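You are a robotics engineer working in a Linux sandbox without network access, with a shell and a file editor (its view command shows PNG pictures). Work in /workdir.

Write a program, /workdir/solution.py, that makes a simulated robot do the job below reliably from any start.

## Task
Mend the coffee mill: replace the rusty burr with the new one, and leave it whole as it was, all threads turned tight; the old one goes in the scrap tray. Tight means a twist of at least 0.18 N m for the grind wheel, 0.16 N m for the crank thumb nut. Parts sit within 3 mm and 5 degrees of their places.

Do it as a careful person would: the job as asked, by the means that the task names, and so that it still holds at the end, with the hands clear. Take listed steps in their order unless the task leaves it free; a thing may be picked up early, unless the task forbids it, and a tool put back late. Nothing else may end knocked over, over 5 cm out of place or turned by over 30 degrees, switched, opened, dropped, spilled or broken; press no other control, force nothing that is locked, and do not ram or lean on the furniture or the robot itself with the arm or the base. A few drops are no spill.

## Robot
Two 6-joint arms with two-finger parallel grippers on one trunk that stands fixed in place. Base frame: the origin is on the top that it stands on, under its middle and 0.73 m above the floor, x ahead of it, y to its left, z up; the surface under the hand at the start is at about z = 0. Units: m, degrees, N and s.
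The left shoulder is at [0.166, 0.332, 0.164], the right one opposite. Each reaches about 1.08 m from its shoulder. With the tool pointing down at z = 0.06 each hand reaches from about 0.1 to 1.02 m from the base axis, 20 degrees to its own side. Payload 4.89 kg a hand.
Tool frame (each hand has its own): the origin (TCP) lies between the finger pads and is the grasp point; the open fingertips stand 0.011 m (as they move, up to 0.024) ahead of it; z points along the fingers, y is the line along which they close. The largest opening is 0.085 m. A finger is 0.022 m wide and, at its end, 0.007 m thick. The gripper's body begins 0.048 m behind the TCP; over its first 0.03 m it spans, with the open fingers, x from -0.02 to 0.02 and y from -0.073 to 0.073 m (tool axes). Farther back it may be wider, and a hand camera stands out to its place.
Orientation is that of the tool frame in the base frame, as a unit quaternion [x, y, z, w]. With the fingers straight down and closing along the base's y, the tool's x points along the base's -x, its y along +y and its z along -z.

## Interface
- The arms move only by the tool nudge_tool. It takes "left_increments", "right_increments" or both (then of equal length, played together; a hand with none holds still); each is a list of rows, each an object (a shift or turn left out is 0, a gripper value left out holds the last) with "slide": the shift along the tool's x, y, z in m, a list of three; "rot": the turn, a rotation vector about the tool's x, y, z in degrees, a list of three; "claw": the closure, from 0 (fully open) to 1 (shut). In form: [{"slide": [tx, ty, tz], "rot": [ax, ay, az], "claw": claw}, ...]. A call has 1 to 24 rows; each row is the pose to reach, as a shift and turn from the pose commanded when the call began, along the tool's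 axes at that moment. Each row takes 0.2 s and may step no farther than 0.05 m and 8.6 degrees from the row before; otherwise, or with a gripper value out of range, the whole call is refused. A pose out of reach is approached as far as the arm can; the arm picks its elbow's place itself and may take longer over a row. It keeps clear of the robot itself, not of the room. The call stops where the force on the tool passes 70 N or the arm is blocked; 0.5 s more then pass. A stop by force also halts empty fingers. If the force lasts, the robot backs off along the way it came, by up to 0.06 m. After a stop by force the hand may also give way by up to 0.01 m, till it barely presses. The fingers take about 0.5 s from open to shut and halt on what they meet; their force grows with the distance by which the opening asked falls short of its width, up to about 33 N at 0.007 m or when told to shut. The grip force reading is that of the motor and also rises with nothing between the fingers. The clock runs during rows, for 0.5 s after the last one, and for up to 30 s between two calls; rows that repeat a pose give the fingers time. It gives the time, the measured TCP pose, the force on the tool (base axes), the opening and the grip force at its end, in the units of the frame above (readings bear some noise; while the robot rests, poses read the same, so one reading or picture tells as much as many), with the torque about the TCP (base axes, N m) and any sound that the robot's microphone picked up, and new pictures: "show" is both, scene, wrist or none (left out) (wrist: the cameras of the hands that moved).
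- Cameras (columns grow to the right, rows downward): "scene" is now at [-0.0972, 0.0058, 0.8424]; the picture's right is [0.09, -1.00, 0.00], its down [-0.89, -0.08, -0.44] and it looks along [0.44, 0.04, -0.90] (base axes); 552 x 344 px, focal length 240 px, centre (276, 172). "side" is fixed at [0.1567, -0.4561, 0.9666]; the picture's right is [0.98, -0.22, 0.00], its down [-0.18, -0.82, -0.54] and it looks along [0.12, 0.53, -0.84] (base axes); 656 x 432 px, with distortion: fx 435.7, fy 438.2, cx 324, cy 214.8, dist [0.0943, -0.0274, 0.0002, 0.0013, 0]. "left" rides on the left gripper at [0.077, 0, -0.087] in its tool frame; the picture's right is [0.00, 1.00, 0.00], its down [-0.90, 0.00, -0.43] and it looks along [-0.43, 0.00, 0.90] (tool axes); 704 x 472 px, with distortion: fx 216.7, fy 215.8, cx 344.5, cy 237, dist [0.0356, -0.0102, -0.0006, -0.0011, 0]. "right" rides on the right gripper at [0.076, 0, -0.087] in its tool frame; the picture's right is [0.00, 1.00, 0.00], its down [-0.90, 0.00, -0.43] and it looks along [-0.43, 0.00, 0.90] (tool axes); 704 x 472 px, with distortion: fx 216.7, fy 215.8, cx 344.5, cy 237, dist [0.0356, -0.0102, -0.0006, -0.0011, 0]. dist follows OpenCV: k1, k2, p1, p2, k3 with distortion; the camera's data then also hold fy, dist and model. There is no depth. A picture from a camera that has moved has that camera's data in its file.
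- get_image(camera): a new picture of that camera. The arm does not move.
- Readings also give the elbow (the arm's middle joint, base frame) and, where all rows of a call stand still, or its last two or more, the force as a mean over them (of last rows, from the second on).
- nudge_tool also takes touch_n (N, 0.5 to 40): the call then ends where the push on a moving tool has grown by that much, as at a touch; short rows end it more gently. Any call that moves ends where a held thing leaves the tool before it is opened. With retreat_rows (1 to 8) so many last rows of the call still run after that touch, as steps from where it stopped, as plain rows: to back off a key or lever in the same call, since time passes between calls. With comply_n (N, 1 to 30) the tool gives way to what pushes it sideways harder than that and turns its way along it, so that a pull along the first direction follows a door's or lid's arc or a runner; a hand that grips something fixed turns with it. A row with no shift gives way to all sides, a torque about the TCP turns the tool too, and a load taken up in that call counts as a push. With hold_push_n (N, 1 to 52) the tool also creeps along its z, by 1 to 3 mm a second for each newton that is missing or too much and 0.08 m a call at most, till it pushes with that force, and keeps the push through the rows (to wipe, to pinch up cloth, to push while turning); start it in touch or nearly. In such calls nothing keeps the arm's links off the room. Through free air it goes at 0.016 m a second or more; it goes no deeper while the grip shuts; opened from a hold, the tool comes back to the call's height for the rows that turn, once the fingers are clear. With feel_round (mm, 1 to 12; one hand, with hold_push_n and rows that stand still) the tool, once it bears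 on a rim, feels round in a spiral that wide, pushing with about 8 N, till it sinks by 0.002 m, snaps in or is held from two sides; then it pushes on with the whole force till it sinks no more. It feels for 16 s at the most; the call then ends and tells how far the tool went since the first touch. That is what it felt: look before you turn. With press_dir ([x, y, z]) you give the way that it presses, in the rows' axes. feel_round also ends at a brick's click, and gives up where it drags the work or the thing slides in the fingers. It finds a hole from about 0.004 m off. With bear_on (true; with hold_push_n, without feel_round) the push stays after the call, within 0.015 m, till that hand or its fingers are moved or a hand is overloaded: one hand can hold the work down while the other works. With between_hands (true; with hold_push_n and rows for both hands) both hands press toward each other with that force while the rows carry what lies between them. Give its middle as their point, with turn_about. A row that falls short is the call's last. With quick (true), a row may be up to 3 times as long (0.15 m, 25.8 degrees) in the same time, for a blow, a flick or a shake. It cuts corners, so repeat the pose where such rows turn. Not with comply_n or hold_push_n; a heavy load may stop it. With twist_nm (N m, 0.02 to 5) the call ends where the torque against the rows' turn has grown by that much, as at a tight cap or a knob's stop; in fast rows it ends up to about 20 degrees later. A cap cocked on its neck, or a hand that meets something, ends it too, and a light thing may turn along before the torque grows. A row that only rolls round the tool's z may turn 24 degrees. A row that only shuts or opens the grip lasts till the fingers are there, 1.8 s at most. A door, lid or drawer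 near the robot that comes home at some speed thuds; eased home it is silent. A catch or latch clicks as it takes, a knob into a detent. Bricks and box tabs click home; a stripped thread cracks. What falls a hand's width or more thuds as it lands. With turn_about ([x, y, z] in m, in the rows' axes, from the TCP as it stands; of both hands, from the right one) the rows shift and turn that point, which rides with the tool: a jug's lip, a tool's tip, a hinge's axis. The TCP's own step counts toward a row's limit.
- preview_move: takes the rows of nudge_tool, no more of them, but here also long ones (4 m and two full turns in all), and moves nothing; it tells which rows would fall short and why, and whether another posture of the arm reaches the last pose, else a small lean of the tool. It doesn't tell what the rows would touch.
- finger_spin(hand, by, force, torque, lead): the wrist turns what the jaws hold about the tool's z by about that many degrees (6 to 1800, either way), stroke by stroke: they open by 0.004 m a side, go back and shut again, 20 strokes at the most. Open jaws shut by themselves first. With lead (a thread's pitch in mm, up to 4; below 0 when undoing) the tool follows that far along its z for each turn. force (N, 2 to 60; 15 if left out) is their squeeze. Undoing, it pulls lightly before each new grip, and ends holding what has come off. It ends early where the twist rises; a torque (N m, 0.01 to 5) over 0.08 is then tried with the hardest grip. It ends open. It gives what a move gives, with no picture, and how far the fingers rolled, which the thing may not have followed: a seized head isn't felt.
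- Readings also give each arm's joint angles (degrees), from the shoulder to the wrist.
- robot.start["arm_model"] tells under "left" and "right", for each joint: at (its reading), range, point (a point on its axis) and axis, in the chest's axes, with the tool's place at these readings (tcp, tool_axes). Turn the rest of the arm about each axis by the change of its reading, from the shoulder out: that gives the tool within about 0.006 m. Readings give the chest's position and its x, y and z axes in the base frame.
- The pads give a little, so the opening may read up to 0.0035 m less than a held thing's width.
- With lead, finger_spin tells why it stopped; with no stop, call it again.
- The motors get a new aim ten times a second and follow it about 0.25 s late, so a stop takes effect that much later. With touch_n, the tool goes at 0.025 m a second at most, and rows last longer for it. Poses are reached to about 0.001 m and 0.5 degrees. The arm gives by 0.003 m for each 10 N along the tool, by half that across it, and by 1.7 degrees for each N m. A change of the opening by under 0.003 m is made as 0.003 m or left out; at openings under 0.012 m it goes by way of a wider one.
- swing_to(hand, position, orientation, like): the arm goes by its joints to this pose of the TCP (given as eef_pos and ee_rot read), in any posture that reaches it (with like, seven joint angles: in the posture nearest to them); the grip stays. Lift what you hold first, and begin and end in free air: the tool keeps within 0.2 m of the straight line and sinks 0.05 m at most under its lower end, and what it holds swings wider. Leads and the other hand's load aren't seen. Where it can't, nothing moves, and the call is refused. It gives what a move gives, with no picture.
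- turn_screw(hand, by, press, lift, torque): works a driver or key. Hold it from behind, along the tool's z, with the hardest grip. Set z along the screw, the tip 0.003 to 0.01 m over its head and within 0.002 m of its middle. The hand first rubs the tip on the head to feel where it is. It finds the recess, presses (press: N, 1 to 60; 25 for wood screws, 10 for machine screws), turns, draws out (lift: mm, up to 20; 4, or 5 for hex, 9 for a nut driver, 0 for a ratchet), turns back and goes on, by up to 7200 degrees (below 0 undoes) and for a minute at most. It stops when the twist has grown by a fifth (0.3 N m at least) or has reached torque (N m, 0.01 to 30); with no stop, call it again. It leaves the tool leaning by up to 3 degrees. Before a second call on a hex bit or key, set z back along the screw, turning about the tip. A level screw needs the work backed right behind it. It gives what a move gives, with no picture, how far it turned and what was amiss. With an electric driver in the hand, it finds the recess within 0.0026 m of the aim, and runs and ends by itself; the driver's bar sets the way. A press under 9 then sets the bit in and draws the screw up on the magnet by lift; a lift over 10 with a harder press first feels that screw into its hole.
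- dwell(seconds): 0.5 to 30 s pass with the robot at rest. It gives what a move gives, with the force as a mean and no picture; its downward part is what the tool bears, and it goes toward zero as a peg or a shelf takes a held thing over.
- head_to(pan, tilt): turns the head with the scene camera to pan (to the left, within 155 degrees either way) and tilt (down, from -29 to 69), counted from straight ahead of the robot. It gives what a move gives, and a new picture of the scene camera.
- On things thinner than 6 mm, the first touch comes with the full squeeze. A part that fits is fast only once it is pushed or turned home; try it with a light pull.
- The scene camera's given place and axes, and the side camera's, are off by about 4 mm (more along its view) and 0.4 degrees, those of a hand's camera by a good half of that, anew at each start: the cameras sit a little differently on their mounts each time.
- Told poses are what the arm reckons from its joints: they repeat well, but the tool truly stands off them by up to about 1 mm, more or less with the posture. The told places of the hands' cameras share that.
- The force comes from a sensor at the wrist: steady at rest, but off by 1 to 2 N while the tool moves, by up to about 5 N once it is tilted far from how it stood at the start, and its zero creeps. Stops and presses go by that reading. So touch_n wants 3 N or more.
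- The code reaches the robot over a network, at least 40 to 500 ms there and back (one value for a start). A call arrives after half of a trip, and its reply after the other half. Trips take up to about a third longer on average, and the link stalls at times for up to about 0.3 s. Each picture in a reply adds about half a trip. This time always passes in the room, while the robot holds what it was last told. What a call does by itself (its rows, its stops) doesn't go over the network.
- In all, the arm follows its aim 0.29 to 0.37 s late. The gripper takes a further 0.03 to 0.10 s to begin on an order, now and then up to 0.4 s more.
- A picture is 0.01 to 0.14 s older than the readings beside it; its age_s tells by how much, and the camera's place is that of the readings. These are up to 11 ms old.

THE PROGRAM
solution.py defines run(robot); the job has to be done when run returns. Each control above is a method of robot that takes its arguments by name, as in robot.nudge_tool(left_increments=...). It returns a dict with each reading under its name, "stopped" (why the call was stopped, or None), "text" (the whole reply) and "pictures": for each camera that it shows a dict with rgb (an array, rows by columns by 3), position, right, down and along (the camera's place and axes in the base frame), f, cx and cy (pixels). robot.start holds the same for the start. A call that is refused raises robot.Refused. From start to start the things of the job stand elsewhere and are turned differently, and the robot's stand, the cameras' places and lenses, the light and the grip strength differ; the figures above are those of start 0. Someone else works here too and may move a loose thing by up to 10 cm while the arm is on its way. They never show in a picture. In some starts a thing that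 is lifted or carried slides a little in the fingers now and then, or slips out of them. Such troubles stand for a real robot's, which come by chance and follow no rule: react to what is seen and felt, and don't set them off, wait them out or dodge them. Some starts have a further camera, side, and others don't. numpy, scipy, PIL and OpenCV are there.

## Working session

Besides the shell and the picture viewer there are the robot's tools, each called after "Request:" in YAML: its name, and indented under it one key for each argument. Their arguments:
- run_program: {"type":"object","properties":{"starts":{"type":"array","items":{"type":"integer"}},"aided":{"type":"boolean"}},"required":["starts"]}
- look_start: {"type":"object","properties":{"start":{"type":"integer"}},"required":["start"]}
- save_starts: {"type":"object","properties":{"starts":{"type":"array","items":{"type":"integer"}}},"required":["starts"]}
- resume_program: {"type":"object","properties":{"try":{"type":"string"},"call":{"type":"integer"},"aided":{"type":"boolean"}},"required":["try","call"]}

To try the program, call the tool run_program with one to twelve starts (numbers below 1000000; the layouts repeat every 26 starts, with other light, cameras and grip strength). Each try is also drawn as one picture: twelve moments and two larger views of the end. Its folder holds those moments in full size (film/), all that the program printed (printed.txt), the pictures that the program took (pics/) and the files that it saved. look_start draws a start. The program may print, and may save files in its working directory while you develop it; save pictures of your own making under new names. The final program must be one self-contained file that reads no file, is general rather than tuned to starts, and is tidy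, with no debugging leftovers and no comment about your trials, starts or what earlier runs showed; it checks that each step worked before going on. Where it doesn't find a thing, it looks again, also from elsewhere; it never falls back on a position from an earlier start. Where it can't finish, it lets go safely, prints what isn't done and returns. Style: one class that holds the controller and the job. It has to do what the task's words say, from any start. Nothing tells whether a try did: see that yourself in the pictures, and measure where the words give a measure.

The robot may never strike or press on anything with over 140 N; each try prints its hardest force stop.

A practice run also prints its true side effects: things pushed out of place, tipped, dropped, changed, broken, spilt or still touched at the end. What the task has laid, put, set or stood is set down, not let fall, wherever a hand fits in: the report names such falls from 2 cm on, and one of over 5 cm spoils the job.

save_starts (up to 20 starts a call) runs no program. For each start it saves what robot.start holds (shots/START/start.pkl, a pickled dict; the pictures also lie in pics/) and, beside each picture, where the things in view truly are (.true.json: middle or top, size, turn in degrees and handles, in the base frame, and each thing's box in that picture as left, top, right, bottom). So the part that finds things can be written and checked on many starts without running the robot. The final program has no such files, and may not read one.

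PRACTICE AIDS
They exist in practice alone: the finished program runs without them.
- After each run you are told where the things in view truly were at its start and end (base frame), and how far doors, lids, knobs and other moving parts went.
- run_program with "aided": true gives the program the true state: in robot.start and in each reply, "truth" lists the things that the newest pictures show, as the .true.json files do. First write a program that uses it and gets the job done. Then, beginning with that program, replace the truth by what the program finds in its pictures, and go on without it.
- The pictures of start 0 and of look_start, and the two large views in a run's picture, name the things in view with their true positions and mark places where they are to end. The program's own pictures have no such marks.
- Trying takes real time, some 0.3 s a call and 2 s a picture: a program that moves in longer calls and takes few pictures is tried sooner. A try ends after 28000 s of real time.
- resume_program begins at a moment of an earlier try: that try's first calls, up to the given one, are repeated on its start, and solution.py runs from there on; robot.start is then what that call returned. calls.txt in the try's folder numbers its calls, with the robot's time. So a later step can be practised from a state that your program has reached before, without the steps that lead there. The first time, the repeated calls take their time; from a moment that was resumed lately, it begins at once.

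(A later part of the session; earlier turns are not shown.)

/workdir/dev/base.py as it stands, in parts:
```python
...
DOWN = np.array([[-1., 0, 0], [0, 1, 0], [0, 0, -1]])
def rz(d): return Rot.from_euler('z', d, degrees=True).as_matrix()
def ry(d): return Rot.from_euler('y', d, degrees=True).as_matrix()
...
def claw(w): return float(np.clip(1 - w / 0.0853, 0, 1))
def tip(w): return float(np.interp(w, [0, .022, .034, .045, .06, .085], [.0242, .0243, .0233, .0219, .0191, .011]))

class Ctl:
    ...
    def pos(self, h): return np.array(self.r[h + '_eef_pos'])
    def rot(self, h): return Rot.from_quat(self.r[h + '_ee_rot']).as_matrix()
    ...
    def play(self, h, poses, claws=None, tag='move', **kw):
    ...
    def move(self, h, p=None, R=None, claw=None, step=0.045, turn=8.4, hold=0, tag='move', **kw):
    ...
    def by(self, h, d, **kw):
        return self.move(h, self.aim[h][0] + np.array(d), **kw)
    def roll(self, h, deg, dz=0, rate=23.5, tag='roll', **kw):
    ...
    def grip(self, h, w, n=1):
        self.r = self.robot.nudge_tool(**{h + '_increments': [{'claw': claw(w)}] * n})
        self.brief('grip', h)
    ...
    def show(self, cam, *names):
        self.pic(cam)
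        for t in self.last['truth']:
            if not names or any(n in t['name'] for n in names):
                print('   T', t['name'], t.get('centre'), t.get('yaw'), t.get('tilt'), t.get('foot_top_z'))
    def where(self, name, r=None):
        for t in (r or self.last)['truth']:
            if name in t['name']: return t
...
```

```bash
cd /workdir; grep -v "^roll" runs/008*/printed.txt | sed 's/ lean\[[^]]*\]//;s/stopped in row.*/STOP/' | cut -c1-140 | head -120; ls runs/008*/pics | grep png | tr '\n' ' '; tail -1 runs/008*/calls.txt
```

```text
   T coffee mill body [0.366, -0.18, 0.102] -92.0 0 [0.0, 0.204]
move t284.8 r [0.5014 -0.4501 0.3287] e[1.4 -0.1 -1.3] F[0.1 -0.6 -0.2] M[0.08 0.01 -0.01] w36.4 g0 j6 -22
move t286.3 l [0.366 -0.0296 0.3004] e[0.0 0.4 0.4] F[2.9 2.7 2.5] M[-0.01 0.17 -0.33] w85.3 g0 j6 -58
move t289.4 l [0.3658 -0.1798 0.2799] e[-0.2 0.2 -0.1] F[-1.8 -0.6 -0.7] M[0.15 -0.15 -0.11] w40.4 g0 j6 -6
move t290.3 l [0.3706 -0.1879 0.2452] e[0.1 -0.1 -0.4] F[-1.9 -0.8 -0.6] M[0.19 -0.2 -0.14] w40.4 g0 j6 -6
move t295.0 l [0.3702 -0.1878 0.1455] e[-0.3 -0.0 -0.1] F[-1.9 -0.4 -0.3] M[0.1 -0.18 -0.13] w40.4 g0 j6 -6
   T rusty burr [0.366, -0.18, 0.119] -92.0 0 [0.103, 0.134]
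grip t296.5 l [0.3705 -0.1877 0.1461] e[0.0 0.1 0.5] F[-1.2 0 1.9] M[0.13 -0.29 -0.14] w20.8 g40 j6 -6
   T rusty burr [0.366, -0.18, 0.119] -96.0 0 [0.103, 0.134]
move t302.3 l [0.3707 -0.1875 0.2605] e[0.2 0.3 -0.1] F[-1.9 -0.7 -2.3] M[0.19 -0.19 -0.14] w20.8 g40 j6 -6
   T coffee mill body [0.366, -0.18, 0.102] -92.0 0 [0.0, 0.204]
   T rusty burr [0.366, -0.18, 0.233] -96.0 1 [0.217, 0.249]
move t305.8 l [0.282 0.3724 0.2752] e[-0.8 -0.7 -0.4] F[-1.3 -0.5 -0.9] M[0.08 -0.17 -0.03] w20.8 g40 j6 -20
move t307.5 l [0.2821 0.3739 0.0656] e[-0.7 0.8 0.0] F[-1.7 -0.1 -1] M[0.06 -0.21 0.02] w20.8 g40 j6 -20
move t309.9 l [0.2825 0.373 0.0471] e[-0.3 -0.1 0.0] F[-1.1 -0.5 0.3] M[0.13 -0.15 -0.03] w20.8 g40 j6 -20
     STOP
grip t311.0 l [0.2825 0.373 0.0471] e[-0.3 -0.1 0.0] F[-1.4 -0.4 -0.1] M[0.07 -0.15 -0.02] w40.4 g0 j6 -20
move t312.7 l [0.2823 0.3728 0.2476] e[-0.5 -0.3 0.5] F[-1.5 0.1 -0.5] M[0.05 -0.12 0.02] w40.4 g0 j6 -20
   T rusty burr [0.273, 0.374, 0.02] -48.0 0 [0.004, 0.035]
move t314.5 l [0.3997 0.2999 0.3003] e[-0.3 -0.1 0.3] F[-0.4 -0.1 0.1] M[0.02 -0.06 -0.02] w40.4 g0 j6 -2
move t317.8 l [0.3662 0.0705 0.3301] e[0.2 0.5 0.1] F[3.1 3.2 2.4] M[-0.05 0.21 -0.33] w40.4 g0 j6 -84
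move t319.3 l [0.3654 -0.0398 0.2201] e[-0.6 0.2 0.1] F[2.8 3.2 2.1] M[-0.09 0.18 -0.3] w85.3 g0 j6 -56
move t321.5 r [0.2691 -0.3308 0.2453] e[1.1 0.2 -1.3] F[-0.5 -0.4 -1.2] M[0.06 -0.02 -0.03] w40.4 g0 j6 -7
move t323.0 r [0.2688 -0.3302 0.0754] e[0.8 0.8 -1.2] F[-0.3 0.1 -0.6] M[0 -0.04 0] w40.4 g0 j6 -7
   T new burr [0.259, -0.331, 0.02] -107.0 0 [0.004, 0.035]
move t325.2 r [0.269 -0.3305 0.0456] e[1.0 0.5 -1.0] F[-0.6 -0.5 -1.1] M[0.05 -0.03 -0.03] w40.4 g0 j6 -7
grip t326.3 r [0.2695 -0.3305 0.0464] e[1.5 0.5 -0.2] F[-0.6 -0.5 1.4] M[0 -0.09 -0.03] w20.8 g40 j6 -7
   T new burr [0.259, -0.33, 0.02] -108.0 0 [0.004, 0.035]
move t328.2 r [0.2682 -0.3301 0.2656] e[0.2 0.9 -1.0] F[-1.1 -0.3 -2.8] M[0.02 -0.07 -0.03] w20.8 g39 j6 -7
   T new burr [0.258, -0.33, 0.239] -108.0 0 [0.223, 0.254]
move t330.2 r [0.3754 -0.1757 0.2545] e[0.9 1.2 -1.1] F[-1.1 -0.7 -2.3] M[0.06 -0.12 -0.01] w20.8 g40 j6 -1
   T coffee mill body [0.366, -0.18, 0.102] -92.0 0 [0.0, 0.204]
   T new burr [0.366, -0.179, 0.228] -88.0 0 [0.212, 0.243]
   T new burr [0.365, -0.179, 0.227] -88.0 0 [0.211, 0.243]
move t331.4 r [0.3772 -0.1758 0.2549] e[0.7 1.1 -0.7] F[-1 -0.3 -2] M[0.01 -0.13 -0.01] w20.8 g40 j6 -1
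ins t336.9 r [0.3772 -0.1759 0.1454] e[0.7 1.0 0.0] F[-0.3 -0.5 0.2] M[0.04 -0.05 -0.02] w20.8 g40 j6 -1
     STOP
   T coffee mill body [0.367, -0.179, 0.102] -92.0 0 [0.0, 0.204]
   T new burr [0.367, -0.179, 0.119] -88.0 0 [0.103, 0.134]
move t342.4 r [0.3769 -0.1768 0.2556] e[0.4 0.1 0.2] F[-0.9 -0.4 -2.7] M[0.02 -0.06 -0.02] w20.8 g40 j6 -1
move t343.3 r [0.3769 -0.1767 0.2555] e[1.4 0.2 -0.1] F[-0.6 -0.5 -2.9] M[0.04 -0.02 -0.04] w20.8 g40 j6 -1
ins t348.9 r [0.3769 -0.1764 0.1457] e[1.4 0.5 0.0] F[-0.6 0 0.2] M[0.02 -0.1 0.01] w20.8 g40 j6 -1
     STOP
   T coffee mill body [0.367, -0.179, 0.102] -92.0 0 [0.0, 0.204]
   T new burr [0.366, -0.179, 0.119] -88.0 0 [0.103, 0.134]
move t354.3 r [0.3769 -0.177 0.2553] e[1.4 -0.1 -0.4] F[-0.9 -0.4 -2.4] M[0.02 -0.07 -0.02] w20.8 g40 j6 -1
move t355.2 r [0.3757 -0.1767 0.2561] e[1.2 0.2 0.5] F[-0.7 -0.3 -2.3] M[0.01 -0.06 -0.02] w20.8 g40 j6 -1
ins t357.1 r [0.3748 -0.1765 0.2334] e[0.3 0.4 0.0] F[0.2 -0.4 -1.8] M[-0.03 -0.12 0.02] w20.8 g40 j6 -1
     STOP
   T coffee mill body [0.367, -0.179, 0.102] -92.0 0 [0.0, 0.204]
   T new burr [0.365, -0.179, 0.206] -88.0 0 [0.191, 0.222]
grip t358.4 r [0.3748 -0.1765 0.2334] e[0.3 0.4 0.0] F[-0.7 -0.1 -1.1] M[-0.02 -0.04 0.01] w39.6 g0 j6 -1
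move t359.8 r [0.3751 -0.1763 0.353] e[0.6 0.6 -0.4] F[-0.7 -0.5 -1.2] M[0.04 -0.04 -0.03] w39.6 g0 j6 -1
   T coffee mill body [0.366, -0.179, 0.102] -92.0 0 [0.0, 0.204]
   T new burr [0.367, -0.179, 0.119] -81.0 0 [0.103, 0.134]
206_left.png 207_right.png 214_left.png 216_left.png 218_left.png 225_left.png 232_right.png 235_right.png 237_right.png 239_right.png 240_left.png 243_left.png 248_left.png 252_left.png 255_left.png 216 359.9 s get_image
```

```bash
cd /workdir; cat > dev/e7.py <<'E'
def T(yaw, tilt=0): return rz(yaw) @ ry(tilt) @ DOWN
def fix(c, h):
    p, R = c.aim[h]
    c.aim[h] = (p + 0.7 * (c.pos(h) - p), c.rot(h))
def fetch(c, h, name, ztip, w, yaw=None, off=0):
    c.move(h, [0.5,-0.38,0.3], T(-10), claw=claw(w+0.014))
    fix(c, h)
    c.show(h, name)
    t = c.where(name)
    p = np.array(t['centre']); y = t['yaw']
    if off: p[:2] -= off*np.array([math.cos(math.radians(y)), math.sin(math.radians(y))])
    R = T(0) if yaw is None else T(y + yaw)
    c.move(h, [p[0],p[1],0.12], R)
    c.move(h, [p[0],p[1],ztip+tip(w)], R, step=0.02)
    c.grip(h, 0)
    c.show(h, name)
    c.by(h, [0,0,0.29-ztip-tip(w)+ (0.0 if ztip>0.02 else -0.03)])
    fix(c, h)
    c.show(h, name)
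    t = c.where(name); p = np.array(t['centre']); y = t['yaw']
    if off: p[:2] -= off*np.array([math.cos(math.radians(y)), math.sin(math.radians(y))])
    print('inhand', c.rot(h).T @ (p - c.pos(h)))
def mill(c, h):
    c.show('left','body')
    m = np.array(c.where('mill body')['centre']); m[2]=0
    return m, c.where('mill body')['yaw']
def screw(c, h, name, w, pitch):
    for i in range(10):
        c.roll(h, 330, pitch*330/360, rate=20 if i < 5 else 8, twist_nm=0.1, tag='scr')
        c.show('left', name, 'body', 'hopper', 'crank')
        if c.r['stopped']: break
        c.grip(h, w+0.012)
        c.roll(h, -330)
        c.grip(h, 0)
    c.grip(h, w+0.012)
    c.roll(h, -100 - c.r['right_joint angles'][6])
    c.grip(h, 0)
    for i in range(12):
        c.roll(h, 3, rate=3, tag='tight')
        if i%2: c.show('left', name, 'body')
    c.grip(h, w+0.012)
    c.by(h, [0,0,0.08])
    c.show('left', name, 'body', 'hopper', 'crank')
def run(robot):
    c = Ctl(robot)
    h='right'
    m, yaw = mill(c, h)
    fetch(c, h, 'hopper', 0.047, 0.022, 0)
    c.move(h, m+[0,0,0.29], T(yaw)); fix(c,h)
    c.move(h, m+[0,0,0.17], step=0.005, touch_n=4, tag='ins')
    c.show('left','hopper','body')
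    if c.pos(h)[2] > 0.177:
        c.move(h, hold=4, hold_push_n=10, feel_round=3, tag='feel')
        c.move(h, np.r_[c.aim[h][0][:2],0.17], step=0.005, touch_n=4, tag='ins')
        c.show('left','hopper','body')
    c.grip(h, 0.036)
    c.by(h, [0,0,0.1])
    m, yaw = mill(c, h)
    fetch(c, h, 'wheel', 0.0015, 0.034)
    c.move(h, m+[0,0,0.25], T(0)); fix(c,h)
    c.roll(h, -165 - c.r['right_joint angles'][6])
    c.move(h, m+[0,0,0.17], step=0.005, touch_n=4, tag='ins')
    c.show('left','wheel','body')
    if c.pos(h)[2] > 0.2:
        c.move(h, hold=4, hold_push_n=10, feel_round=3, tag='feel')
        c.move(h, np.r_[c.aim[h][0][:2],0.17], step=0.005, touch_n=4, tag='ins')
        c.show('left','wheel','body')
    c.by(h, [0,0,-0.001])
    screw(c, h, 'wheel', 0.034, 0.0015)
E
cat dev/base.py dev/e7.py > solution.py
```

```text
(no output)
```

Request:
resume_program:
  try: "008_start4"
  call: 216
  aided: true

```text
start 4: the program crashed; ended at 472 s after 58 calls; force stops 0; side effects: none; picture: runs/009_start4/film.png
truly, at the start (base frame, m): coffee mill body middle [0.368, -0.18, 0.102], turned -93.0 degrees; new burr middle [0.259, -0.331, 0.02], turned -107.0 degrees; mill hopper middle [0.368, -0.18, 0.133], turned -93.0 degrees; lock collar middle [0.368, -0.18, 0.176], turned -93.0 degrees; mill crank middle [0.366, -0.23, 0.203], turned -93.0 degrees; grind wheel middle [0.368, -0.18, 0.168], turned -93.0 degrees; crank thumb nut middle [0.368, -0.18, 0.201], turned -93.0 degrees; rusty burr middle [0.368, -0.18, 0.119], turned -93.0 degrees; cmill scrap top [0.274, 0.375, 0.004], turned -60.0 degrees; coffee mill leaflet middle [0.62, 0.079, 0.133], turned -100.0 degrees
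truly, at the end (base frame, m): coffee mill body middle [0.335, -0.174, 0.102], turned -88.0 degrees; new burr middle [0.334, -0.174, 0.119], turned -34.0 degrees; mill hopper middle [0.334, -0.174, 0.133], turned -86.0 degrees; lock collar middle [0.471, -0.283, 0.005], turned -95.0 degrees; mill crank middle [0.398, -0.469, 0.023], turned -92.0 degrees; grind wheel middle [0.454, -0.258, 0.005], turned 55.0 degrees; crank thumb nut middle [0.469, -0.359, 0.009], turned -145.0 degrees; rusty burr middle [0.273, 0.374, 0.02], turned -48.0 degrees; cmill scrap top [0.274, 0.375, 0.004], turned -60.0 degrees; coffee mill drawer middle [0.314, -0.175, 0.028], slid to 0.0001 (shut 0.0, open 0.06); blue parts tray middle [0.259, -0.331, 0.006], turned -107.0 degrees; coffee mill leaflet middle [0.62, 0.079, 0.133], turned -100.0 degrees
truly, parts that move: coffee mill drawer slides from 0 (shut) to 60 (open) mm: 0 at the start, 0 to 0.1 on the way, 0.1 at the end
 g29 j6 165
   T coffee mill body [0.335, -0.174, 0.102] -88.0 0 [0.0, 0.204]
   T mill hopper [0.334, -0.174, 0.133] -86.0 0 [0.103, 0.163]
   T mill crank [0.398, -0.469, 0.023] -92.0 0 [0.0, 0.045]
   T grind wheel [0.454, -0.258, 0.005] 55.0 0 [0.0, 0.009]
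   T crank thumb nut [0.469, -0.359, 0.009] -145.0 0 [0.0, 0.017]
grip t456.5 r [0.3702 -0.1818 0.2221] e[-0.3 -1.4 -0.4] lean[-0.2 0.2] F[-0.3 -0.8 -0.1] M[0.11 -0.06 0] w46.0 g0 j6 165
roll t460.2 r [0.3702 -0.1816 0.2227] e[-0.3 -1.2 0.2] lean[0.1 -0.1] F[-0.1 -0.5 0] M[0.07 -0.04 -0.01] w46.0 g0 j6 -165
grip t461.6 r [0.3702 -0.1816 0.2227] e[-0.3 -1.2 0.2] lean[0.1 -0.1] F[0.2 -0.3 0.2] M[0.05 0 0] w0.0 g32 j6 -165
scr t465.7 r [0.3701 -0.1816 0.2209] e[-0.4 -1.2 -0.2] lean[-0.0 0.1] F[-0.1 -0.6 -0.2] M[0.1 -0.04 0.01] w0.0 g32 j6 165
   T coffee mill body [0.335, -0.174, 0.102] -88.0 0 [0.0, 0.204]
   T mill hopper [0.334, -0.174, 0.133] -86.0 0 [0.103, 0.163]
   T mill crank [0.398, -0.469, 0.023] -92.0 0 [0.0, 0.045]
   T grind wheel [0.454, -0.258, 0.005] 55.0 0 [0.0, 0.009]
   T crank thumb nut [0.469, -0.359, 0.009] -145.0 0 [0.0, 0.017]
grip t467.2 r [0.3701 -0.1816 0.2207] e[-0.4 -1.2 -0.4] lean[-0.0 0.1] F[-0.1 -0.8 -0.2] M[0.11 -0.03 -0.01] w46.0 g0 j6 165
roll t470.9 r [0.3703 -0.1812 0.2206] e[-0.2 -0.8 -0.5] lean[-0.2 -0.1] F[-0.1 -0.8 -0.2] M[0.11 -0.04 -0.01] w46.0 g0 j6 -165
grip t472.1 r [0.3702 -0.1812 0.2205] e[-0.3 -0.8 -0.6] lean[-0.2 -0.1] F[-0.1 -0.7 -0.1] M[0.1 -0.04 0] w0.0 g29 j6 -165
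Traceback (most recent call last):
  File "solution.py", line 159, in run
    screw(c, h, 'wheel', 0.034, 0.0015)
    ~~~~~^^^^^^^^^^^^^^^^^^^^^^^^^^^^^^
  File "solution.py", line 119, in screw
    c.roll(h, 330, pitch*330/360, rate=20 if i < 5 else 8, twist_nm=0.1, tag='scr')
    ~~~~~~^^^^^^^^^^^^^^^^^^^^^^^^^^^^^^^^^^^^^^^^^^^^^^^^^^^^^^^^^^^^^^^^^^^^^^^^^
  File "solution.py", line 62, in roll
    self.r = self.robot.nudge_tool(**{h + '_increments': rows}, **kw)
             ~~~~~~~~~~~~~~~~~~~~~^^^^^^^^^^^^^^^^^^^^^^^^^^^^^^^^^^^
Refused: the rows must be a list of 1 to 24 entries
```

```bash
cd /workdir; grep -v "^roll\|^move\|T mill crank\|thumb" runs/009*/printed.txt | sed 's/ lean\[[^]]*\]//;s/stopped in row \([0-9]*\).*/STOP \1/' | cut -c1-200 | head -130; tail -1 runs/009*/calls.txt
```

```text
   T coffee mill body [0.367, -0.18, 0.102] -92.0 0 [0.0, 0.204]
   T mill hopper [0.559, -0.42, 0.03] -92.0 0 [0.0, 0.06]
grip t367.7 r [0.5593 -0.4206 0.0711] e[0.3 -0.6 -0.2] F[0.3 -1 0.7] M[0.13 -0.02 0.01] w22.0 g40 j6 77
   T mill hopper [0.559, -0.42, 0.03] -92.0 0 [0.0, 0.06]
   T mill hopper [0.559, -0.42, 0.249] -92.0 0 [0.219, 0.279]
inhand [ 0.00041259 -0.00011411  0.04129899]
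ins t377.6 r [0.3672 -0.18 0.1746] e[0.2 0.0 -0.2] F[-0.1 -0.6 -1.9] M[0.08 -0.02 0] w22.0 g40 j6 110
ins t378.7 r [0.3671 -0.18 0.1741] e[0.1 0.0 0.0] F[-0.2 -0.2 -1.7] M[0.03 -0.04 -0.01] w22.0 g40 j6 110
     STOP 1
   T coffee mill body [0.367, -0.18, 0.102] -92.0 0 [0.0, 0.204]
   T mill hopper [0.367, -0.18, 0.133] -92.0 0 [0.103, 0.163]
grip t380.1 r [0.3672 -0.18 0.1743] e[0.2 0.0 0.2] F[-0.2 -0.5 0.3] M[0.06 -0.04 0.02] w36.4 g0 j6 110
   T coffee mill body [0.367, -0.18, 0.102] -92.0 0 [0.0, 0.204]
   T grind wheel [0.455, -0.246, 0.005] 53.0 0 [0.0, 0.009]
grip t389.7 r [0.4568 -0.2448 0.0337] e[1.8 1.2 8.9] F[0.9 0.2 24.8] M[0.06 0.06 -0.02] w0.0 g30 j6 6
   T grind wheel [0.455, -0.257, 0.004] 55.0 0 [0.0, 0.009]
     STOP 3
   T grind wheel [0.454, -0.258, 0.005] 55.0 0 [0.0, 0.009]
inhand [ 0.00062398 -0.01188135  0.10872398]
ins t397.0 r [0.3673 -0.1802 0.2289] e[0.7 0.0 0.0] F[0.3 -0.5 1.1] M[0.09 0 0.01] w0.0 g29 j6 -165
     STOP 7
   T coffee mill body [0.364, -0.177, 0.102] -91.0 0 [0.0, 0.204]
   T grind wheel [0.454, -0.258, 0.005] 55.0 0 [0.0, 0.009]
feel t414.5 r [0.3705 -0.1804 0.229] e[0.0 0.0 0.0] F[-2.1 2.4 8.6] M[0.16 0.05 -0.02] w0.0 g29 j6 -165
     the right tool went since the first touch: [0.0035, -0.0004, 0.0]
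ins t415.5 r [0.3705 -0.1805 0.229] e[0.0 -0.1 0.0] F[-0.4 -0.5 0.9] M[0.05 -0.07 -0.01] w0.0 g30 j6 -165
     STOP 2
   T coffee mill body [0.364, -0.177, 0.102] -91.0 0 [0.0, 0.204]
   T grind wheel [0.454, -0.258, 0.005] 55.0 0 [0.0, 0.009]
scr t422.0 r [0.3709 -0.1823 0.227] e[0.4 -1.9 0.4] F[1.8 -5.4 3.7] M[0.06 -0.13 0.01] w0.0 g29 j6 165
   T coffee mill body [0.364, -0.176, 0.102] -91.0 0 [0.0, 0.204]
   T mill hopper [0.364, -0.177, 0.133] -89.0 0 [0.103, 0.163]
   T grind wheel [0.454, -0.258, 0.005] 55.0 0 [0.0, 0.009]
grip t423.9 r [0.3709 -0.1824 0.2268] e[0.4 -2.0 0.2] F[0 -0.4 -0.1] M[0.06 -0.01 -0.01] w45.6 g0 j6 165
grip t429.4 r [0.3704 -0.1811 0.2264] e[-0.1 -0.7 -0.2] F[-0.2 -0.6 0.1] M[0.09 -0.04 -0.01] w0.0 g32 j6 -165
scr t433.7 r [0.3703 -0.1814 0.2254] e[-0.2 -1.0 0.1] F[-0.1 -0.7 -0.1] M[0.1 -0.02 0] w0.0 g32 j6 165
   T coffee mill body [0.352, -0.159, 0.102] -90.0 0 [0.0, 0.204]
   T mill hopper [0.352, -0.159, 0.133] -88.0 0 [0.103, 0.163]
   T grind wheel [0.454, -0.258, 0.005] 55.0 0 [0.0, 0.009]
grip t435.2 r [0.3705 -0.1816 0.2256] e[0.0 -1.2 0.3] F[1.2 -2.1 0.9] M[0.13 0 -0.02] w46.4 g0 j6 165
grip t440.3 r [0.3701 -0.1815 0.2249] e[-0.4 -1.1 -0.4] F[0 -0.7 -0.2] M[0.1 -0.01 0] w0.0 g31 j6 -165
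scr t444.4 r [0.3701 -0.1814 0.2236] e[-0.4 -1.0 -0.3] F[-0.3 -0.5 0.3] M[0.07 -0.05 0] w0.0 g31 j6 165
   T coffee mill body [0.335, -0.174, 0.102] -88.0 0 [0.0, 0.204]
   T mill hopper [0.334, -0.174, 0.133] -86.0 0 [0.103, 0.163]
   T grind wheel [0.454, -0.258, 0.005] 55.0 0 [0.0, 0.009]
grip t445.9 r [0.3701 -0.1814 0.2236] e[-0.4 -1.0 -0.3] F[-0.1 -0.6 0] M[0.08 -0.02 0] w46.0 g0 j6 165
grip t450.8 r [0.37 -0.1812 0.2232] e[-0.5 -0.8 -0.7] F[0.1 -0.4 0] M[0.06 -0.01 0.01] w0.0 g29 j6 -165
scr t454.9 r [0.3703 -0.1818 0.2222] e[-0.2 -1.4 -0.3] F[-0.4 -0.7 0.2] M[0.09 -0.06 0] w0.0 g29 j6 165
   T coffee mill body [0.335, -0.174, 0.102] -88.0 0 [0.0, 0.204]
   T mill hopper [0.334, -0.174, 0.133] -86.0 0 [0.103, 0.163]
   T grind wheel [0.454, -0.258, 0.005] 55.0 0 [0.0, 0.009]
grip t456.5 r [0.3702 -0.1818 0.2221] e[-0.3 -1.4 -0.4] F[-0.3 -0.8 -0.1] M[0.11 -0.06 0] w46.0 g0 j6 165
grip t461.6 r [0.3702 -0.1816 0.2227] e[-0.3 -1.2 0.2] F[0.2 -0.3 0.2] M[0.05 0 0] w0.0 g32 j6 -165
scr t465.7 r [0.3701 -0.1816 0.2209] e[-0.4 -1.2 -0.2] F[-0.1 -0.6 -0.2] M[0.1 -0.04 0.01] w0.0 g32 j6 165
   T coffee mill body [0.335, -0.174, 0.102] -88.0 0 [0.0, 0.204]
   T mill hopper [0.334, -0.174, 0.133] -86.0 0 [0.103, 0.163]
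   T grind wheel [0.454, -0.258, 0.005] 55.0 0 [0.0, 0.009]
grip t467.2 r [0.3701 -0.1816 0.2207] e[-0.4 -1.2 -0.4] F[-0.1 -0.8 -0.2] M[0.11 -0.03 -0.01] w46.0 g0 j6 165
grip t472.1 r [0.3702 -0.1812 0.2205] e[-0.3 -0.8 -0.6] F[-0.1 -0.7 -0.1] M[0.1 -0.04 0] w0.0 g29 j6 -165
Traceback (most recent call last):
  File "solution.py", line 159, in run
    screw(c, h, 'wheel', 0.034, 0.0015)
    ~~~~~^^^^^^^^^^^^^^^^^^^^^^^^^^^^^^
  File "solution.py", line 119, in screw
    c.roll(h, 330, pitch*330/360, rate=20 if i < 5 else 8, twist_nm=0.1, tag='scr')
    ~~~~~~^^^^^^^^^^^^^^^^^^^^^^^^^^^^^^^^^^^^^^^^^^^^^^^^^^^^^^^^^^^^^^^^^^^^^^^^^
  File "solution.py", line 62, in roll
    self.r = self.robot.nudge_tool(**{h + '_increments': rows}, **kw)
             ~~~~~~~~~~~~~~~~~~~~~^^^^^^^^^^^^^^^^^^^^^^^^^^^^^^^^^^^
Refused: the rows must be a list of 1 to 24 entries
273 472.1 s nudge_tool
```

```bash
cd /workdir; grep -n " 38[0-4]\.. s" runs/009*/calls.txt; python3 - <<'E'
s=open('dev/e7.py').read()
s=s[:s.index('def run')]
s=s.replace("R = T(0) if yaw is None else T(y + yaw)","R = T(-68) if yaw is None else T(y + yaw)")
s=s.replace("c.roll(h, 330, pitch*330/360, rate=20 if i < 5 else 8, twist_nm=0.1, tag='scr')","c.roll(h, 330, pitch*330/360, rate=20 if i < 5 else 14, twist_nm=0.1, tag='scr')")
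s+='''
def run(robot):
    c = Ctl(robot)
    h='right'
    m, yaw = mill(c, h)
    fetch(c, h, 'wheel', 0.0015, 0.034)
    c.move(h, m+[0,0,0.25], T(0)); fix(c,h)
    c.roll(h, -165 - c.r['right_joint angles'][6])
    c.move(h, m+[0,0,0.17], step=0.005, touch_n=4, tag='ins')
    c.show('left','wheel','body')
    if c.pos(h)[2] > 0.2:
        c.move(h, hold=4, hold_push_n=10, feel_round=3, tag='feel')
        c.move(h, np.r_[c.aim[h][0][:2],0.17], step=0.005, touch_n=4, tag='ins')
        c.show('left','wheel','body')
    c.by(h, [0,0,-0.001])
    screw(c, h, 'wheel', 0.034, 0.0015)
'''
open('dev/e8.py','w').write(s)
E
cat dev/base.py dev/e8.py > solution.py
```

```text
230:230 380.1 s nudge_tool
231:231 381.4 s nudge_tool
232:232 381.5 s get_image
233:233 384.5 s nudge_tool
234:234 384.7 s get_image
```

Request:
resume_program:
  try: "009_start4"
  call: 231
  aided: true

```text
start 4: the program ran to its end; ended at 439 s after 48 calls; force stops 0; side effects: none; picture: runs/010_start4/film.png
truly, at the start (base frame, m): coffee mill body middle [0.368, -0.18, 0.102], turned -93.0 degrees; new burr middle [0.259, -0.331, 0.02], turned -107.0 degrees; mill hopper middle [0.368, -0.18, 0.133], turned -93.0 degrees; lock collar middle [0.368, -0.18, 0.176], turned -93.0 degrees; mill crank middle [0.366, -0.23, 0.203], turned -93.0 degrees; grind wheel middle [0.368, -0.18, 0.168], turned -93.0 degrees; crank thumb nut middle [0.368, -0.18, 0.201], turned -93.0 degrees; rusty burr middle [0.368, -0.18, 0.119], turned -93.0 degrees; cmill scrap top [0.274, 0.375, 0.004], turned -60.0 degrees; coffee mill leaflet middle [0.62, 0.079, 0.133], turned -100.0 degrees
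truly, at the end (base frame, m): coffee mill body middle [0.362, -0.176, 0.102], turned -91.0 degrees; new burr middle [0.363, -0.176, 0.119], turned -37.0 degrees; mill hopper middle [0.362, -0.176, 0.133], turned -93.0 degrees; lock collar middle [0.468, -0.279, 0.005], turned -90.0 degrees; mill crank middle [0.398, -0.469, 0.023], turned -92.0 degrees; grind wheel middle [0.362, -0.176, 0.177], turned -39.0 degrees; crank thumb nut middle [0.469, -0.359, 0.009], turned -145.0 degrees; rusty burr middle [0.273, 0.374, 0.02], turned -48.0 degrees; cmill scrap top [0.274, 0.375, 0.004], turned -60.0 degrees; coffee mill drawer middle [0.342, -0.176, 0.028], slid to 0.0 (shut 0.0, open 0.06); coffee mill leaflet middle [0.62, 0.079, 0.133], turned -100.0 degrees; blue parts tray middle [0.259, -0.331, 0.006], turned -107.0 degrees
truly, parts that move: coffee mill drawer slides from 0 (shut) to 60 (open) mm: 0 at the start, 0 to 0 on the way, 0 at the end
.102] -91.0 0 [0.0, 0.204]
   T grind wheel [0.362, -0.176, 0.177] -39.0 0 [0.172, 0.181]
tight t426.5 r [0.3629 -0.1777 0.2166] e[-0.4 -0.3 2.1] lean[-0.1 0.4] F[-0.6 -0.9 0] M[0.09 -0.07 -0.01] w5.6 g38 j6 -91
tight t427.4 r [0.3629 -0.1777 0.2166] e[-0.4 -0.3 2.1] lean[-0.2 0.5] F[-0.1 -0.8 0] M[0.08 0.01 0.02] w5.6 g38 j6 -88
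   T coffee mill body [0.362, -0.176, 0.102] -91.0 0 [0.0, 0.204]
   T grind wheel [0.362, -0.176, 0.177] -39.0 0 [0.172, 0.181]
tight t428.5 r [0.3629 -0.1778 0.2166] e[-0.4 -0.4 2.1] lean[-0.3 0.5] F[-3.7 -1 0.7] M[0.11 0.01 0.04] w5.2 g38 j6 -85
tight t429.5 r [0.3627 -0.1776 0.2168] e[-0.6 -0.2 2.3] lean[-0.2 0.6] F[-0.8 -0.8 -0.1] M[0.1 -0.06 0.04] w5.6 g38 j6 -82
   T coffee mill body [0.362, -0.176, 0.102] -91.0 0 [0.0, 0.204]
   T grind wheel [0.362, -0.176, 0.177] -39.0 0 [0.172, 0.181]
tight t430.7 r [0.3628 -0.1777 0.2168] e[-0.5 -0.3 2.3] lean[-0.3 0.6] F[-3.5 -1.4 0.8] M[0.07 0.02 0.07] w5.6 g38 j6 -79
tight t431.6 r [0.3627 -0.1778 0.2168] e[-0.6 -0.4 2.3] lean[-0.3 0.6] F[-1 -0.6 0.1] M[0.07 -0.05 0.07] w5.6 g39 j6 -76
   T coffee mill body [0.362, -0.176, 0.102] -91.0 0 [0.0, 0.204]
   T grind wheel [0.362, -0.176, 0.177] -39.0 0 [0.172, 0.181]
tight t432.7 r [0.3628 -0.1779 0.2168] e[-0.5 -0.5 2.3] lean[-0.3 0.6] F[-3.2 -1.7 1] M[0.11 0.05 0.05] w5.6 g39 j6 -73
tight t433.7 r [0.3628 -0.1774 0.2168] e[-0.5 -0.0 2.3] lean[-0.3 0.5] F[-3.4 -3.2 0.9] M[0.04 0.02 0.04] w5.6 g39 j6 -70
   T coffee mill body [0.362, -0.176, 0.102] -91.0 0 [0.0, 0.205]
   T grind wheel [0.362, -0.176, 0.177] -39.0 0 [0.172, 0.181]
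tight t434.8 r [0.3629 -0.1774 0.2168] e[-0.4 -0.0 2.3] lean[-0.4 0.6] F[-3.5 -1 1] M[0.1 0 0.03] w5.6 g39 j6 -67
tight t435.7 r [0.3628 -0.1773 0.2168] e[-0.5 0.1 2.3] lean[-0.4 0.6] F[-3.3 -1 1.3] M[0.09 0.03 0.01] w5.6 g38 j6 -64
   T coffee mill body [0.362, -0.176, 0.102] -91.0 0 [0.0, 0.205]
   T grind wheel [0.362, -0.176, 0.177] -39.0 0 [0.172, 0.181]
grip t437.3 r [0.3629 -0.1773 0.2168] e[-0.4 0.1 2.3] lean[-0.4 0.6] F[0.2 -0.4 0.1] M[0.05 0.01 -0.01] w46.0 g0 j6 -64
move t438.4 r [0.3632 -0.1777 0.2965] e[-0.1 -0.3 2.0] lean[-0.2 0.6] F[-0.4 -0.7 -0.5] M[0.11 -0.06 -0.02] w46.0 g0 j6 -64
   T coffee mill body [0.362, -0.176, 0.102] -91.0 0 [0.0, 0.204]
   T mill hopper [0.362, -0.176, 0.133] -93.0 0 [0.103, 0.163]
   T mill crank [0.398, -0.469, 0.023] -92.0 0 [0.0, 0.045]
   T grind wheel [0.362, -0.176, 0.177] -39.0 0 [0.172, 0.181]
   T crank thumb nut [0.469, -0.359, 0.009] -145.0 0 [0.0, 0.017]
```

```bash
cd /workdir; grep -v "^roll\|^move\|T mill crank\|thumb\|^grip" runs/010*/printed.txt | sed 's/ lean\[[^]]*\]//;s/stopped in row \([0-9]*\)/STOP \1/' | cut -c1-130 | head -130; tail -1 runs/010*/calls.txt
```

```text
   T coffee mill body [0.367, -0.18, 0.102] -92.0 0 [0.0, 0.204]
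   T grind wheel [0.455, -0.246, 0.005] 53.0 0 [0.0, 0.009]
   T grind wheel [0.455, -0.247, 0.005] 52.0 0 [0.0, 0.009]
   T grind wheel [0.455, -0.246, 0.24] 52.0 0 [0.236, 0.245]
inhand [-7.46582320e-05 -5.27960748e-05  2.00007910e-02]
ins t399.3 r [0.368 -0.1795 0.228] e[0.7 0.5 -0.0] F[-0.3 -0.5 -0.5] M[0.08 -0.06 0.01] w33.5 g40 j6 -164
     STOP 6 (right hand): the force on the tool changed by as much as was asked; the commanded pose now lies on the row's line, as
   T coffee mill body [0.362, -0.175, 0.102] -91.0 0 [0.0, 0.204]
   T grind wheel [0.367, -0.179, 0.209] -59.0 7 [0.202, 0.216]
feel t405.5 r [0.3633 -0.1774 0.2171] e[0.0 0.0 0.0] F[0.5 -0.6 1] M[0.11 0.05 0.01] w32.8 g35 j6 -164
     the right tool went since the first touch: [-0.0046, 0.0022, -0.0108] | STOP 5 (right hand): it sank and bears again, or is h
ins t406.6 r [0.3633 -0.1773 0.217] e[0.0 0.1 0.0] F[0.6 -0.5 0.6] M[0.1 0.01 0] w32.8 g35 j6 -164
     STOP 2 (right hand): the force on the tool changed by as much as was asked; the commanded pose now lies on the row's line, as
   T coffee mill body [0.362, -0.176, 0.102] -91.0 0 [0.0, 0.204]
   T grind wheel [0.362, -0.177, 0.198] -71.0 29 [0.184, 0.213]
scr t411.8 r [0.3641 -0.1764 0.2169] e[0.8 1.0 2.3] F[2 2.6 4.4] M[0.18 -0.12 0] w32.4 g35 j6 166
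   T coffee mill body [0.362, -0.176, 0.102] -91.0 0 [0.0, 0.204]
   T mill hopper [0.362, -0.176, 0.133] -93.0 0 [0.103, 0.163]
   T grind wheel [0.363, -0.176, 0.198] -41.0 26 [0.185, 0.212]
scr t419.8 r [0.3634 -0.1775 0.2165] e[0.1 -0.1 2.0] F[0.2 -0.2 1.1] M[0.07 0.02 -0.04] w5.6 g38 j6 -142
     STOP 3 (right hand): the torque grew by the amount asked; the commanded pose is now the measured one
   T coffee mill body [0.362, -0.176, 0.102] -91.0 0 [0.0, 0.204]
   T mill hopper [0.362, -0.177, 0.133] -93.0 0 [0.103, 0.163]
   T grind wheel [0.362, -0.176, 0.177] -39.0 0 [0.172, 0.181]
tight t424.5 r [0.363 -0.1777 0.2166] e[-0.3 -0.3 2.1] F[-0.3 -0.5 -0.1] M[0.05 -0.01 -0.06] w5.6 g38 j6 -97
tight t425.4 r [0.363 -0.1777 0.2166] e[-0.3 -0.3 2.1] F[-0.1 -0.8 0] M[0.1 0.02 0.02] w5.6 g38 j6 -94
   T coffee mill body [0.362, -0.176, 0.102] -91.0 0 [0.0, 0.204]
   T grind wheel [0.362, -0.176, 0.177] -39.0 0 [0.172, 0.181]
tight t426.5 r [0.3629 -0.1777 0.2166] e[-0.4 -0.3 2.1] F[-0.6 -0.9 0] M[0.09 -0.07 -0.01] w5.6 g38 j6 -91
tight t427.4 r [0.3629 -0.1777 0.2166] e[-0.4 -0.3 2.1] F[-0.1 -0.8 0] M[0.08 0.01 0.02] w5.6 g38 j6 -88
   T coffee mill body [0.362, -0.176, 0.102] -91.0 0 [0.0, 0.204]
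   T grind wheel [0.362, -0.176, 0.177] -39.0 0 [0.172, 0.181]
tight t428.5 r [0.3629 -0.1778 0.2166] e[-0.4 -0.4 2.1] F[-3.7 -1 0.7] M[0.11 0.01 0.04] w5.2 g38 j6 -85
tight t429.5 r [0.3627 -0.1776 0.2168] e[-0.6 -0.2 2.3] F[-0.8 -0.8 -0.1] M[0.1 -0.06 0.04] w5.6 g38 j6 -82
   T coffee mill body [0.362, -0.176, 0.102] -91.0 0 [0.0, 0.204]
   T grind wheel [0.362, -0.176, 0.177] -39.0 0 [0.172, 0.181]
tight t430.7 r [0.3628 -0.1777 0.2168] e[-0.5 -0.3 2.3] F[-3.5 -1.4 0.8] M[0.07 0.02 0.07] w5.6 g38 j6 -79
tight t431.6 r [0.3627 -0.1778 0.2168] e[-0.6 -0.4 2.3] F[-1 -0.6 0.1] M[0.07 -0.05 0.07] w5.6 g39 j6 -76
   T coffee mill body [0.362, -0.176, 0.102] -91.0 0 [0.0, 0.204]
   T grind wheel [0.362, -0.176, 0.177] -39.0 0 [0.172, 0.181]
tight t432.7 r [0.3628 -0.1779 0.2168] e[-0.5 -0.5 2.3] F[-3.2 -1.7 1] M[0.11 0.05 0.05] w5.6 g39 j6 -73
tight t433.7 r [0.3628 -0.1774 0.2168] e[-0.5 -0.0 2.3] F[-3.4 -3.2 0.9] M[0.04 0.02 0.04] w5.6 g39 j6 -70
   T coffee mill body [0.362, -0.176, 0.102] -91.0 0 [0.0, 0.205]
   T grind wheel [0.362, -0.176, 0.177] -39.0 0 [0.172, 0.181]
tight t434.8 r [0.3629 -0.1774 0.2168] e[-0.4 -0.0 2.3] F[-3.5 -1 1] M[0.1 0 0.03] w5.6 g39 j6 -67
tight t435.7 r [0.3628 -0.1773 0.2168] e[-0.5 0.1 2.3] F[-3.3 -1 1.3] M[0.09 0.03 0.01] w5.6 g38 j6 -64
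   T coffee mill body [0.362, -0.176, 0.102] -91.0 0 [0.0, 0.205]
   T grind wheel [0.362, -0.176, 0.177] -39.0 0 [0.172, 0.181]
   T coffee mill body [0.362, -0.176, 0.102] -91.0 0 [0.0, 0.204]
   T mill hopper [0.362, -0.176, 0.133] -93.0 0 [0.103, 0.163]
   T grind wheel [0.362, -0.176, 0.177] -39.0 0 [0.172, 0.181]
279 438.5 s get_image
```

```bash
cd /workdir; python3 - <<'E'
s=open('dev/e8.py').read()
s=s.replace("R = T(-68) if","R = T(112) if")
s=s.replace("""    fetch(c, h, 'wheel', 0.0015, 0.034)
""","""    fetch(c, h, 'wheel', 0.0015, 0.034)
    m, yaw = mill(c, h)
""")
s=s.replace("    if c.pos(h)[2] > 0.2:\n","    if c.pos(h)[2] > 0.2:\n        return\n")
open('dev/e8.py','w').write(s)
E
cat dev/base.py dev/e8.py > solution.py
```

```text
(no output)
```

Request:
resume_program:
  try: "009_start4"
  call: 231
  aided: true

```text
start 4: the program ran to its end; ended at 403 s after 14 calls; force stops 0; side effects: cmill wheel is still touched; picture: runs/011_start4/film.png
truly, at the start (base frame, m): coffee mill body middle [0.368, -0.18, 0.102], turned -93.0 degrees; new burr middle [0.259, -0.331, 0.02], turned -107.0 degrees; mill hopper middle [0.368, -0.18, 0.133], turned -93.0 degrees; lock collar middle [0.368, -0.18, 0.176], turned -93.0 degrees; mill crank middle [0.366, -0.23, 0.203], turned -93.0 degrees; grind wheel middle [0.368, -0.18, 0.168], turned -93.0 degrees; crank thumb nut middle [0.368, -0.18, 0.201], turned -93.0 degrees; rusty burr middle [0.368, -0.18, 0.119], turned -93.0 degrees; cmill scrap top [0.274, 0.375, 0.004], turned -60.0 degrees; coffee mill leaflet middle [0.62, 0.079, 0.133], turned -100.0 degrees
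truly, at the end (base frame, m): coffee mill body middle [0.364, -0.173, 0.102], turned -90.0 degrees; new burr middle [0.364, -0.173, 0.119], turned -36.0 degrees; mill hopper middle [0.364, -0.173, 0.133], turned -90.0 degrees; lock collar middle [0.468, -0.279, 0.005], turned -90.0 degrees; mill crank middle [0.398, -0.469, 0.023], turned -92.0 degrees; grind wheel middle [0.364, -0.172, 0.195], turned 125.0 degrees; crank thumb nut middle [0.469, -0.359, 0.009], turned -145.0 degrees; rusty burr middle [0.273, 0.374, 0.02], turned -48.0 degrees; cmill scrap top [0.274, 0.375, 0.004], turned -60.0 degrees; coffee mill drawer middle [0.343, -0.173, 0.028], slid to 0.0 (shut 0.0, open 0.06); blue parts tray middle [0.259, -0.331, 0.006], turned -107.0 degrees; coffee mill leaflet middle [0.62, 0.079, 0.133], turned -100.0 degrees
truly, parts that move: coffee mill drawer slides from 0 (shut) to 60 (open) mm: 0 at the start, 0 to 0 on the way, 0 at the end
   T coffee mill body [0.367, -0.18, 0.102] -92.0 0 [0.0, 0.204]
move t384.3 r [0.5 -0.3812 0.299] e[0.0 -1.2 -1.0] lean[-0.3 0.4] F[-0.4 -0.3 -0.1] M[0.05 -0.08 -0.01] w48.4 g0 j6 -3
   T grind wheel [0.455, -0.246, 0.005] 53.0 0 [0.0, 0.009]
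move t388.2 r [0.4559 -0.2471 0.1196] e[0.9 -1.1 -0.4] lean[0.6 -0.4] F[1.8 -4.1 1.6] M[0.06 0 0.1] w48.4 g0 j6 -106
move t390.0 r [0.4557 -0.247 0.0236] e[0.7 -1.0 -1.2] lean[0.1 0.1] F[1.3 -2.2 1] M[0.18 0.11 0.04] w48.4 g0 j6 -107
grip t391.8 r [0.4557 -0.2471 0.0241] e[0.7 -1.1 -0.7] lean[0.2 -0.3] F[0.7 -0.6 -0.1] M[0.06 -0.01 -0.02] w33.5 g40 j6 -106
   T grind wheel [0.455, -0.247, 0.005] 53.0 0 [0.0, 0.009]
move t393.9 r [0.4546 -0.2464 0.2595] e[-0.4 -0.4 -0.5] lean[0.2 -0.3] F[0.4 -0.7 -1.3] M[0.11 0.04 -0.01] w33.5 g39 j6 -106
   T grind wheel [0.454, -0.246, 0.24] 53.0 0 [0.235, 0.244]
inhand [-0.0007157   0.00043755  0.01949529]
   T coffee mill body [0.364, -0.173, 0.102] -90.0 0 [0.0, 0.204]
move t397.8 r [0.3643 -0.1724 0.2498] e[0.3 0.6 -0.2] lean[0.2 -0.0] F[-0.2 -0.7 -0.6] M[0.11 -0.04 0] w33.5 g40 j6 19
roll t400.2 r [0.3645 -0.1723 0.2493] e[0.3 0.3 -0.6] lean[-0.1 0.5] F[-0.3 -0.5 -0.4] M[0.08 -0.06 0] w33.5 g40 j6 -165
ins t402.7 r [0.3642 -0.1727 0.2143] e[0.1 0.1 -0.0] lean[-0.2 0.3] F[-0.7 -1.4 0.1] M[0.08 0 0] w33.5 g39 j6 -165
     stopped in row 9 (right hand): the force on the tool changed by as much as was asked; the commanded pose now lies on the row's line, as far along as the tool got
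   T coffee mill body [0.364, -0.173, 0.102] -90.0 0 [0.0, 0.204]
   T grind wheel [0.364, -0.172, 0.195] 125.0 2 [0.19, 0.2]
```

```bash
cd /workdir; grep -v "^roll\|^move\|T mill crank\|thumb\|^grip" runs/011*/printed.txt | sed 's/ lean\[[^]]*\]//;s/stopped in row \([0-9]*\).*/STOP \1/;s/ 0 \[0.0, 0.204\]//' | cut -c1-130 | head -130; tail -1 runs/011*/calls.txt
```

```text
   T coffee mill body [0.367, -0.18, 0.102] -92.0
   T grind wheel [0.455, -0.246, 0.005] 53.0 0 [0.0, 0.009]
   T grind wheel [0.455, -0.247, 0.005] 53.0 0 [0.0, 0.009]
   T grind wheel [0.454, -0.246, 0.24] 53.0 0 [0.235, 0.244]
inhand [-0.0007157   0.00043755  0.01949529]
   T coffee mill body [0.364, -0.173, 0.102] -90.0
ins t402.7 r [0.3642 -0.1727 0.2143] e[0.1 0.1 -0.0] F[-0.7 -1.4 0.1] M[0.08 0 0] w33.5 g39 j6 -165
     STOP 9
   T coffee mill body [0.364, -0.173, 0.102] -90.0
   T grind wheel [0.364, -0.172, 0.195] 125.0 2 [0.19, 0.2]
245 402.8 s get_image
```

```bash
cd /workdir; python3 - <<'E'
s=open('dev/e8.py').read()
s=s[:s.index('def run')]
s+='''
def wiggle(c, h, rad, turns=3, dz=0.0):
    p, R = c.aim[h]
    poses=[]
    for i in range(1,23):
        a=2*math.pi*turns*i/22; r=rad*min(1,i/14)
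        poses.append((p+[r*math.cos(a), r*math.sin(a), -dz*i/22], R))
    poses += [(p-[0,0,dz],R)]*2
    c.play(h, poses, tag='wig')
def run(robot):
    c = Ctl(robot)
    h='right'
    for i in range(3):
        c.by(h,[0,0,-0.001],tag='push')
    c.show('left','wheel','body')
    if c.r['right_force'][2] > 2:
        c.by(h,[0,0,0.0015],tag='push')
        wiggle(c,h,0.0012)
        c.show('left','wheel','body')
    p=c.aim[h][0]
    c.move(h, np.r_[p[:2],0.19], step=0.002, touch_n=4, tag='ins')
    c.show('left','wheel','body')
    for d in ((0.7,0),(0,0.7),(-1.2,0),(0,-1.2),(1.3,1.3),(-1.3,1.3),(1.2,0),(0,1.2)):
        c.grip(h,0.046); c.move(h,np.r_[c.aim[h][0][:2],0.1735+tip(0.034)]); c.grip(h,0)
        ctr=c.pos(h)[:2].copy()
        c.move(h,np.r_[c.aim[h][0][:2],0.1975+tip(0.034)],step=0.005)
        fix(c,h)
        print('=== offset',d,ctr)
        c.move(h,np.r_[ctr+np.array(d)*1e-3,0.197+tip(0.034)])
        c.move(h,np.r_[ctr+np.array(d)*1e-3,0.187+tip(0.034)],step=0.001,touch_n=5,tag='ins')
        c.show('left','wheel','body')
        if c.r['stopped']:
            c.by(h,[0,0,-0.0012],tag='push')
            wiggle(c,h,0.0016,dz=0.001)
            c.show('left','wheel','body')
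        c.move(h, np.r_[c.aim[h][0][:2],0.19], step=0.002, touch_n=4, tag='ins')
        if c.pos(h)[2]>0.2:
            c.by(h,[0,0,0.004]); 
            c.move(h, np.r_[ctr,c.aim[h][0][2]])
            c.move(h, np.r_[ctr,0.19], step=0.002, touch_n=6, tag='ins2')
            c.show('left','wheel','body')
            if c.pos(h)[2]>0.2: return
'''
open('dev/e9.py','w').write(s)
E
cat dev/base.py dev/e9.py > solution.py
```

```text
(no output)
```

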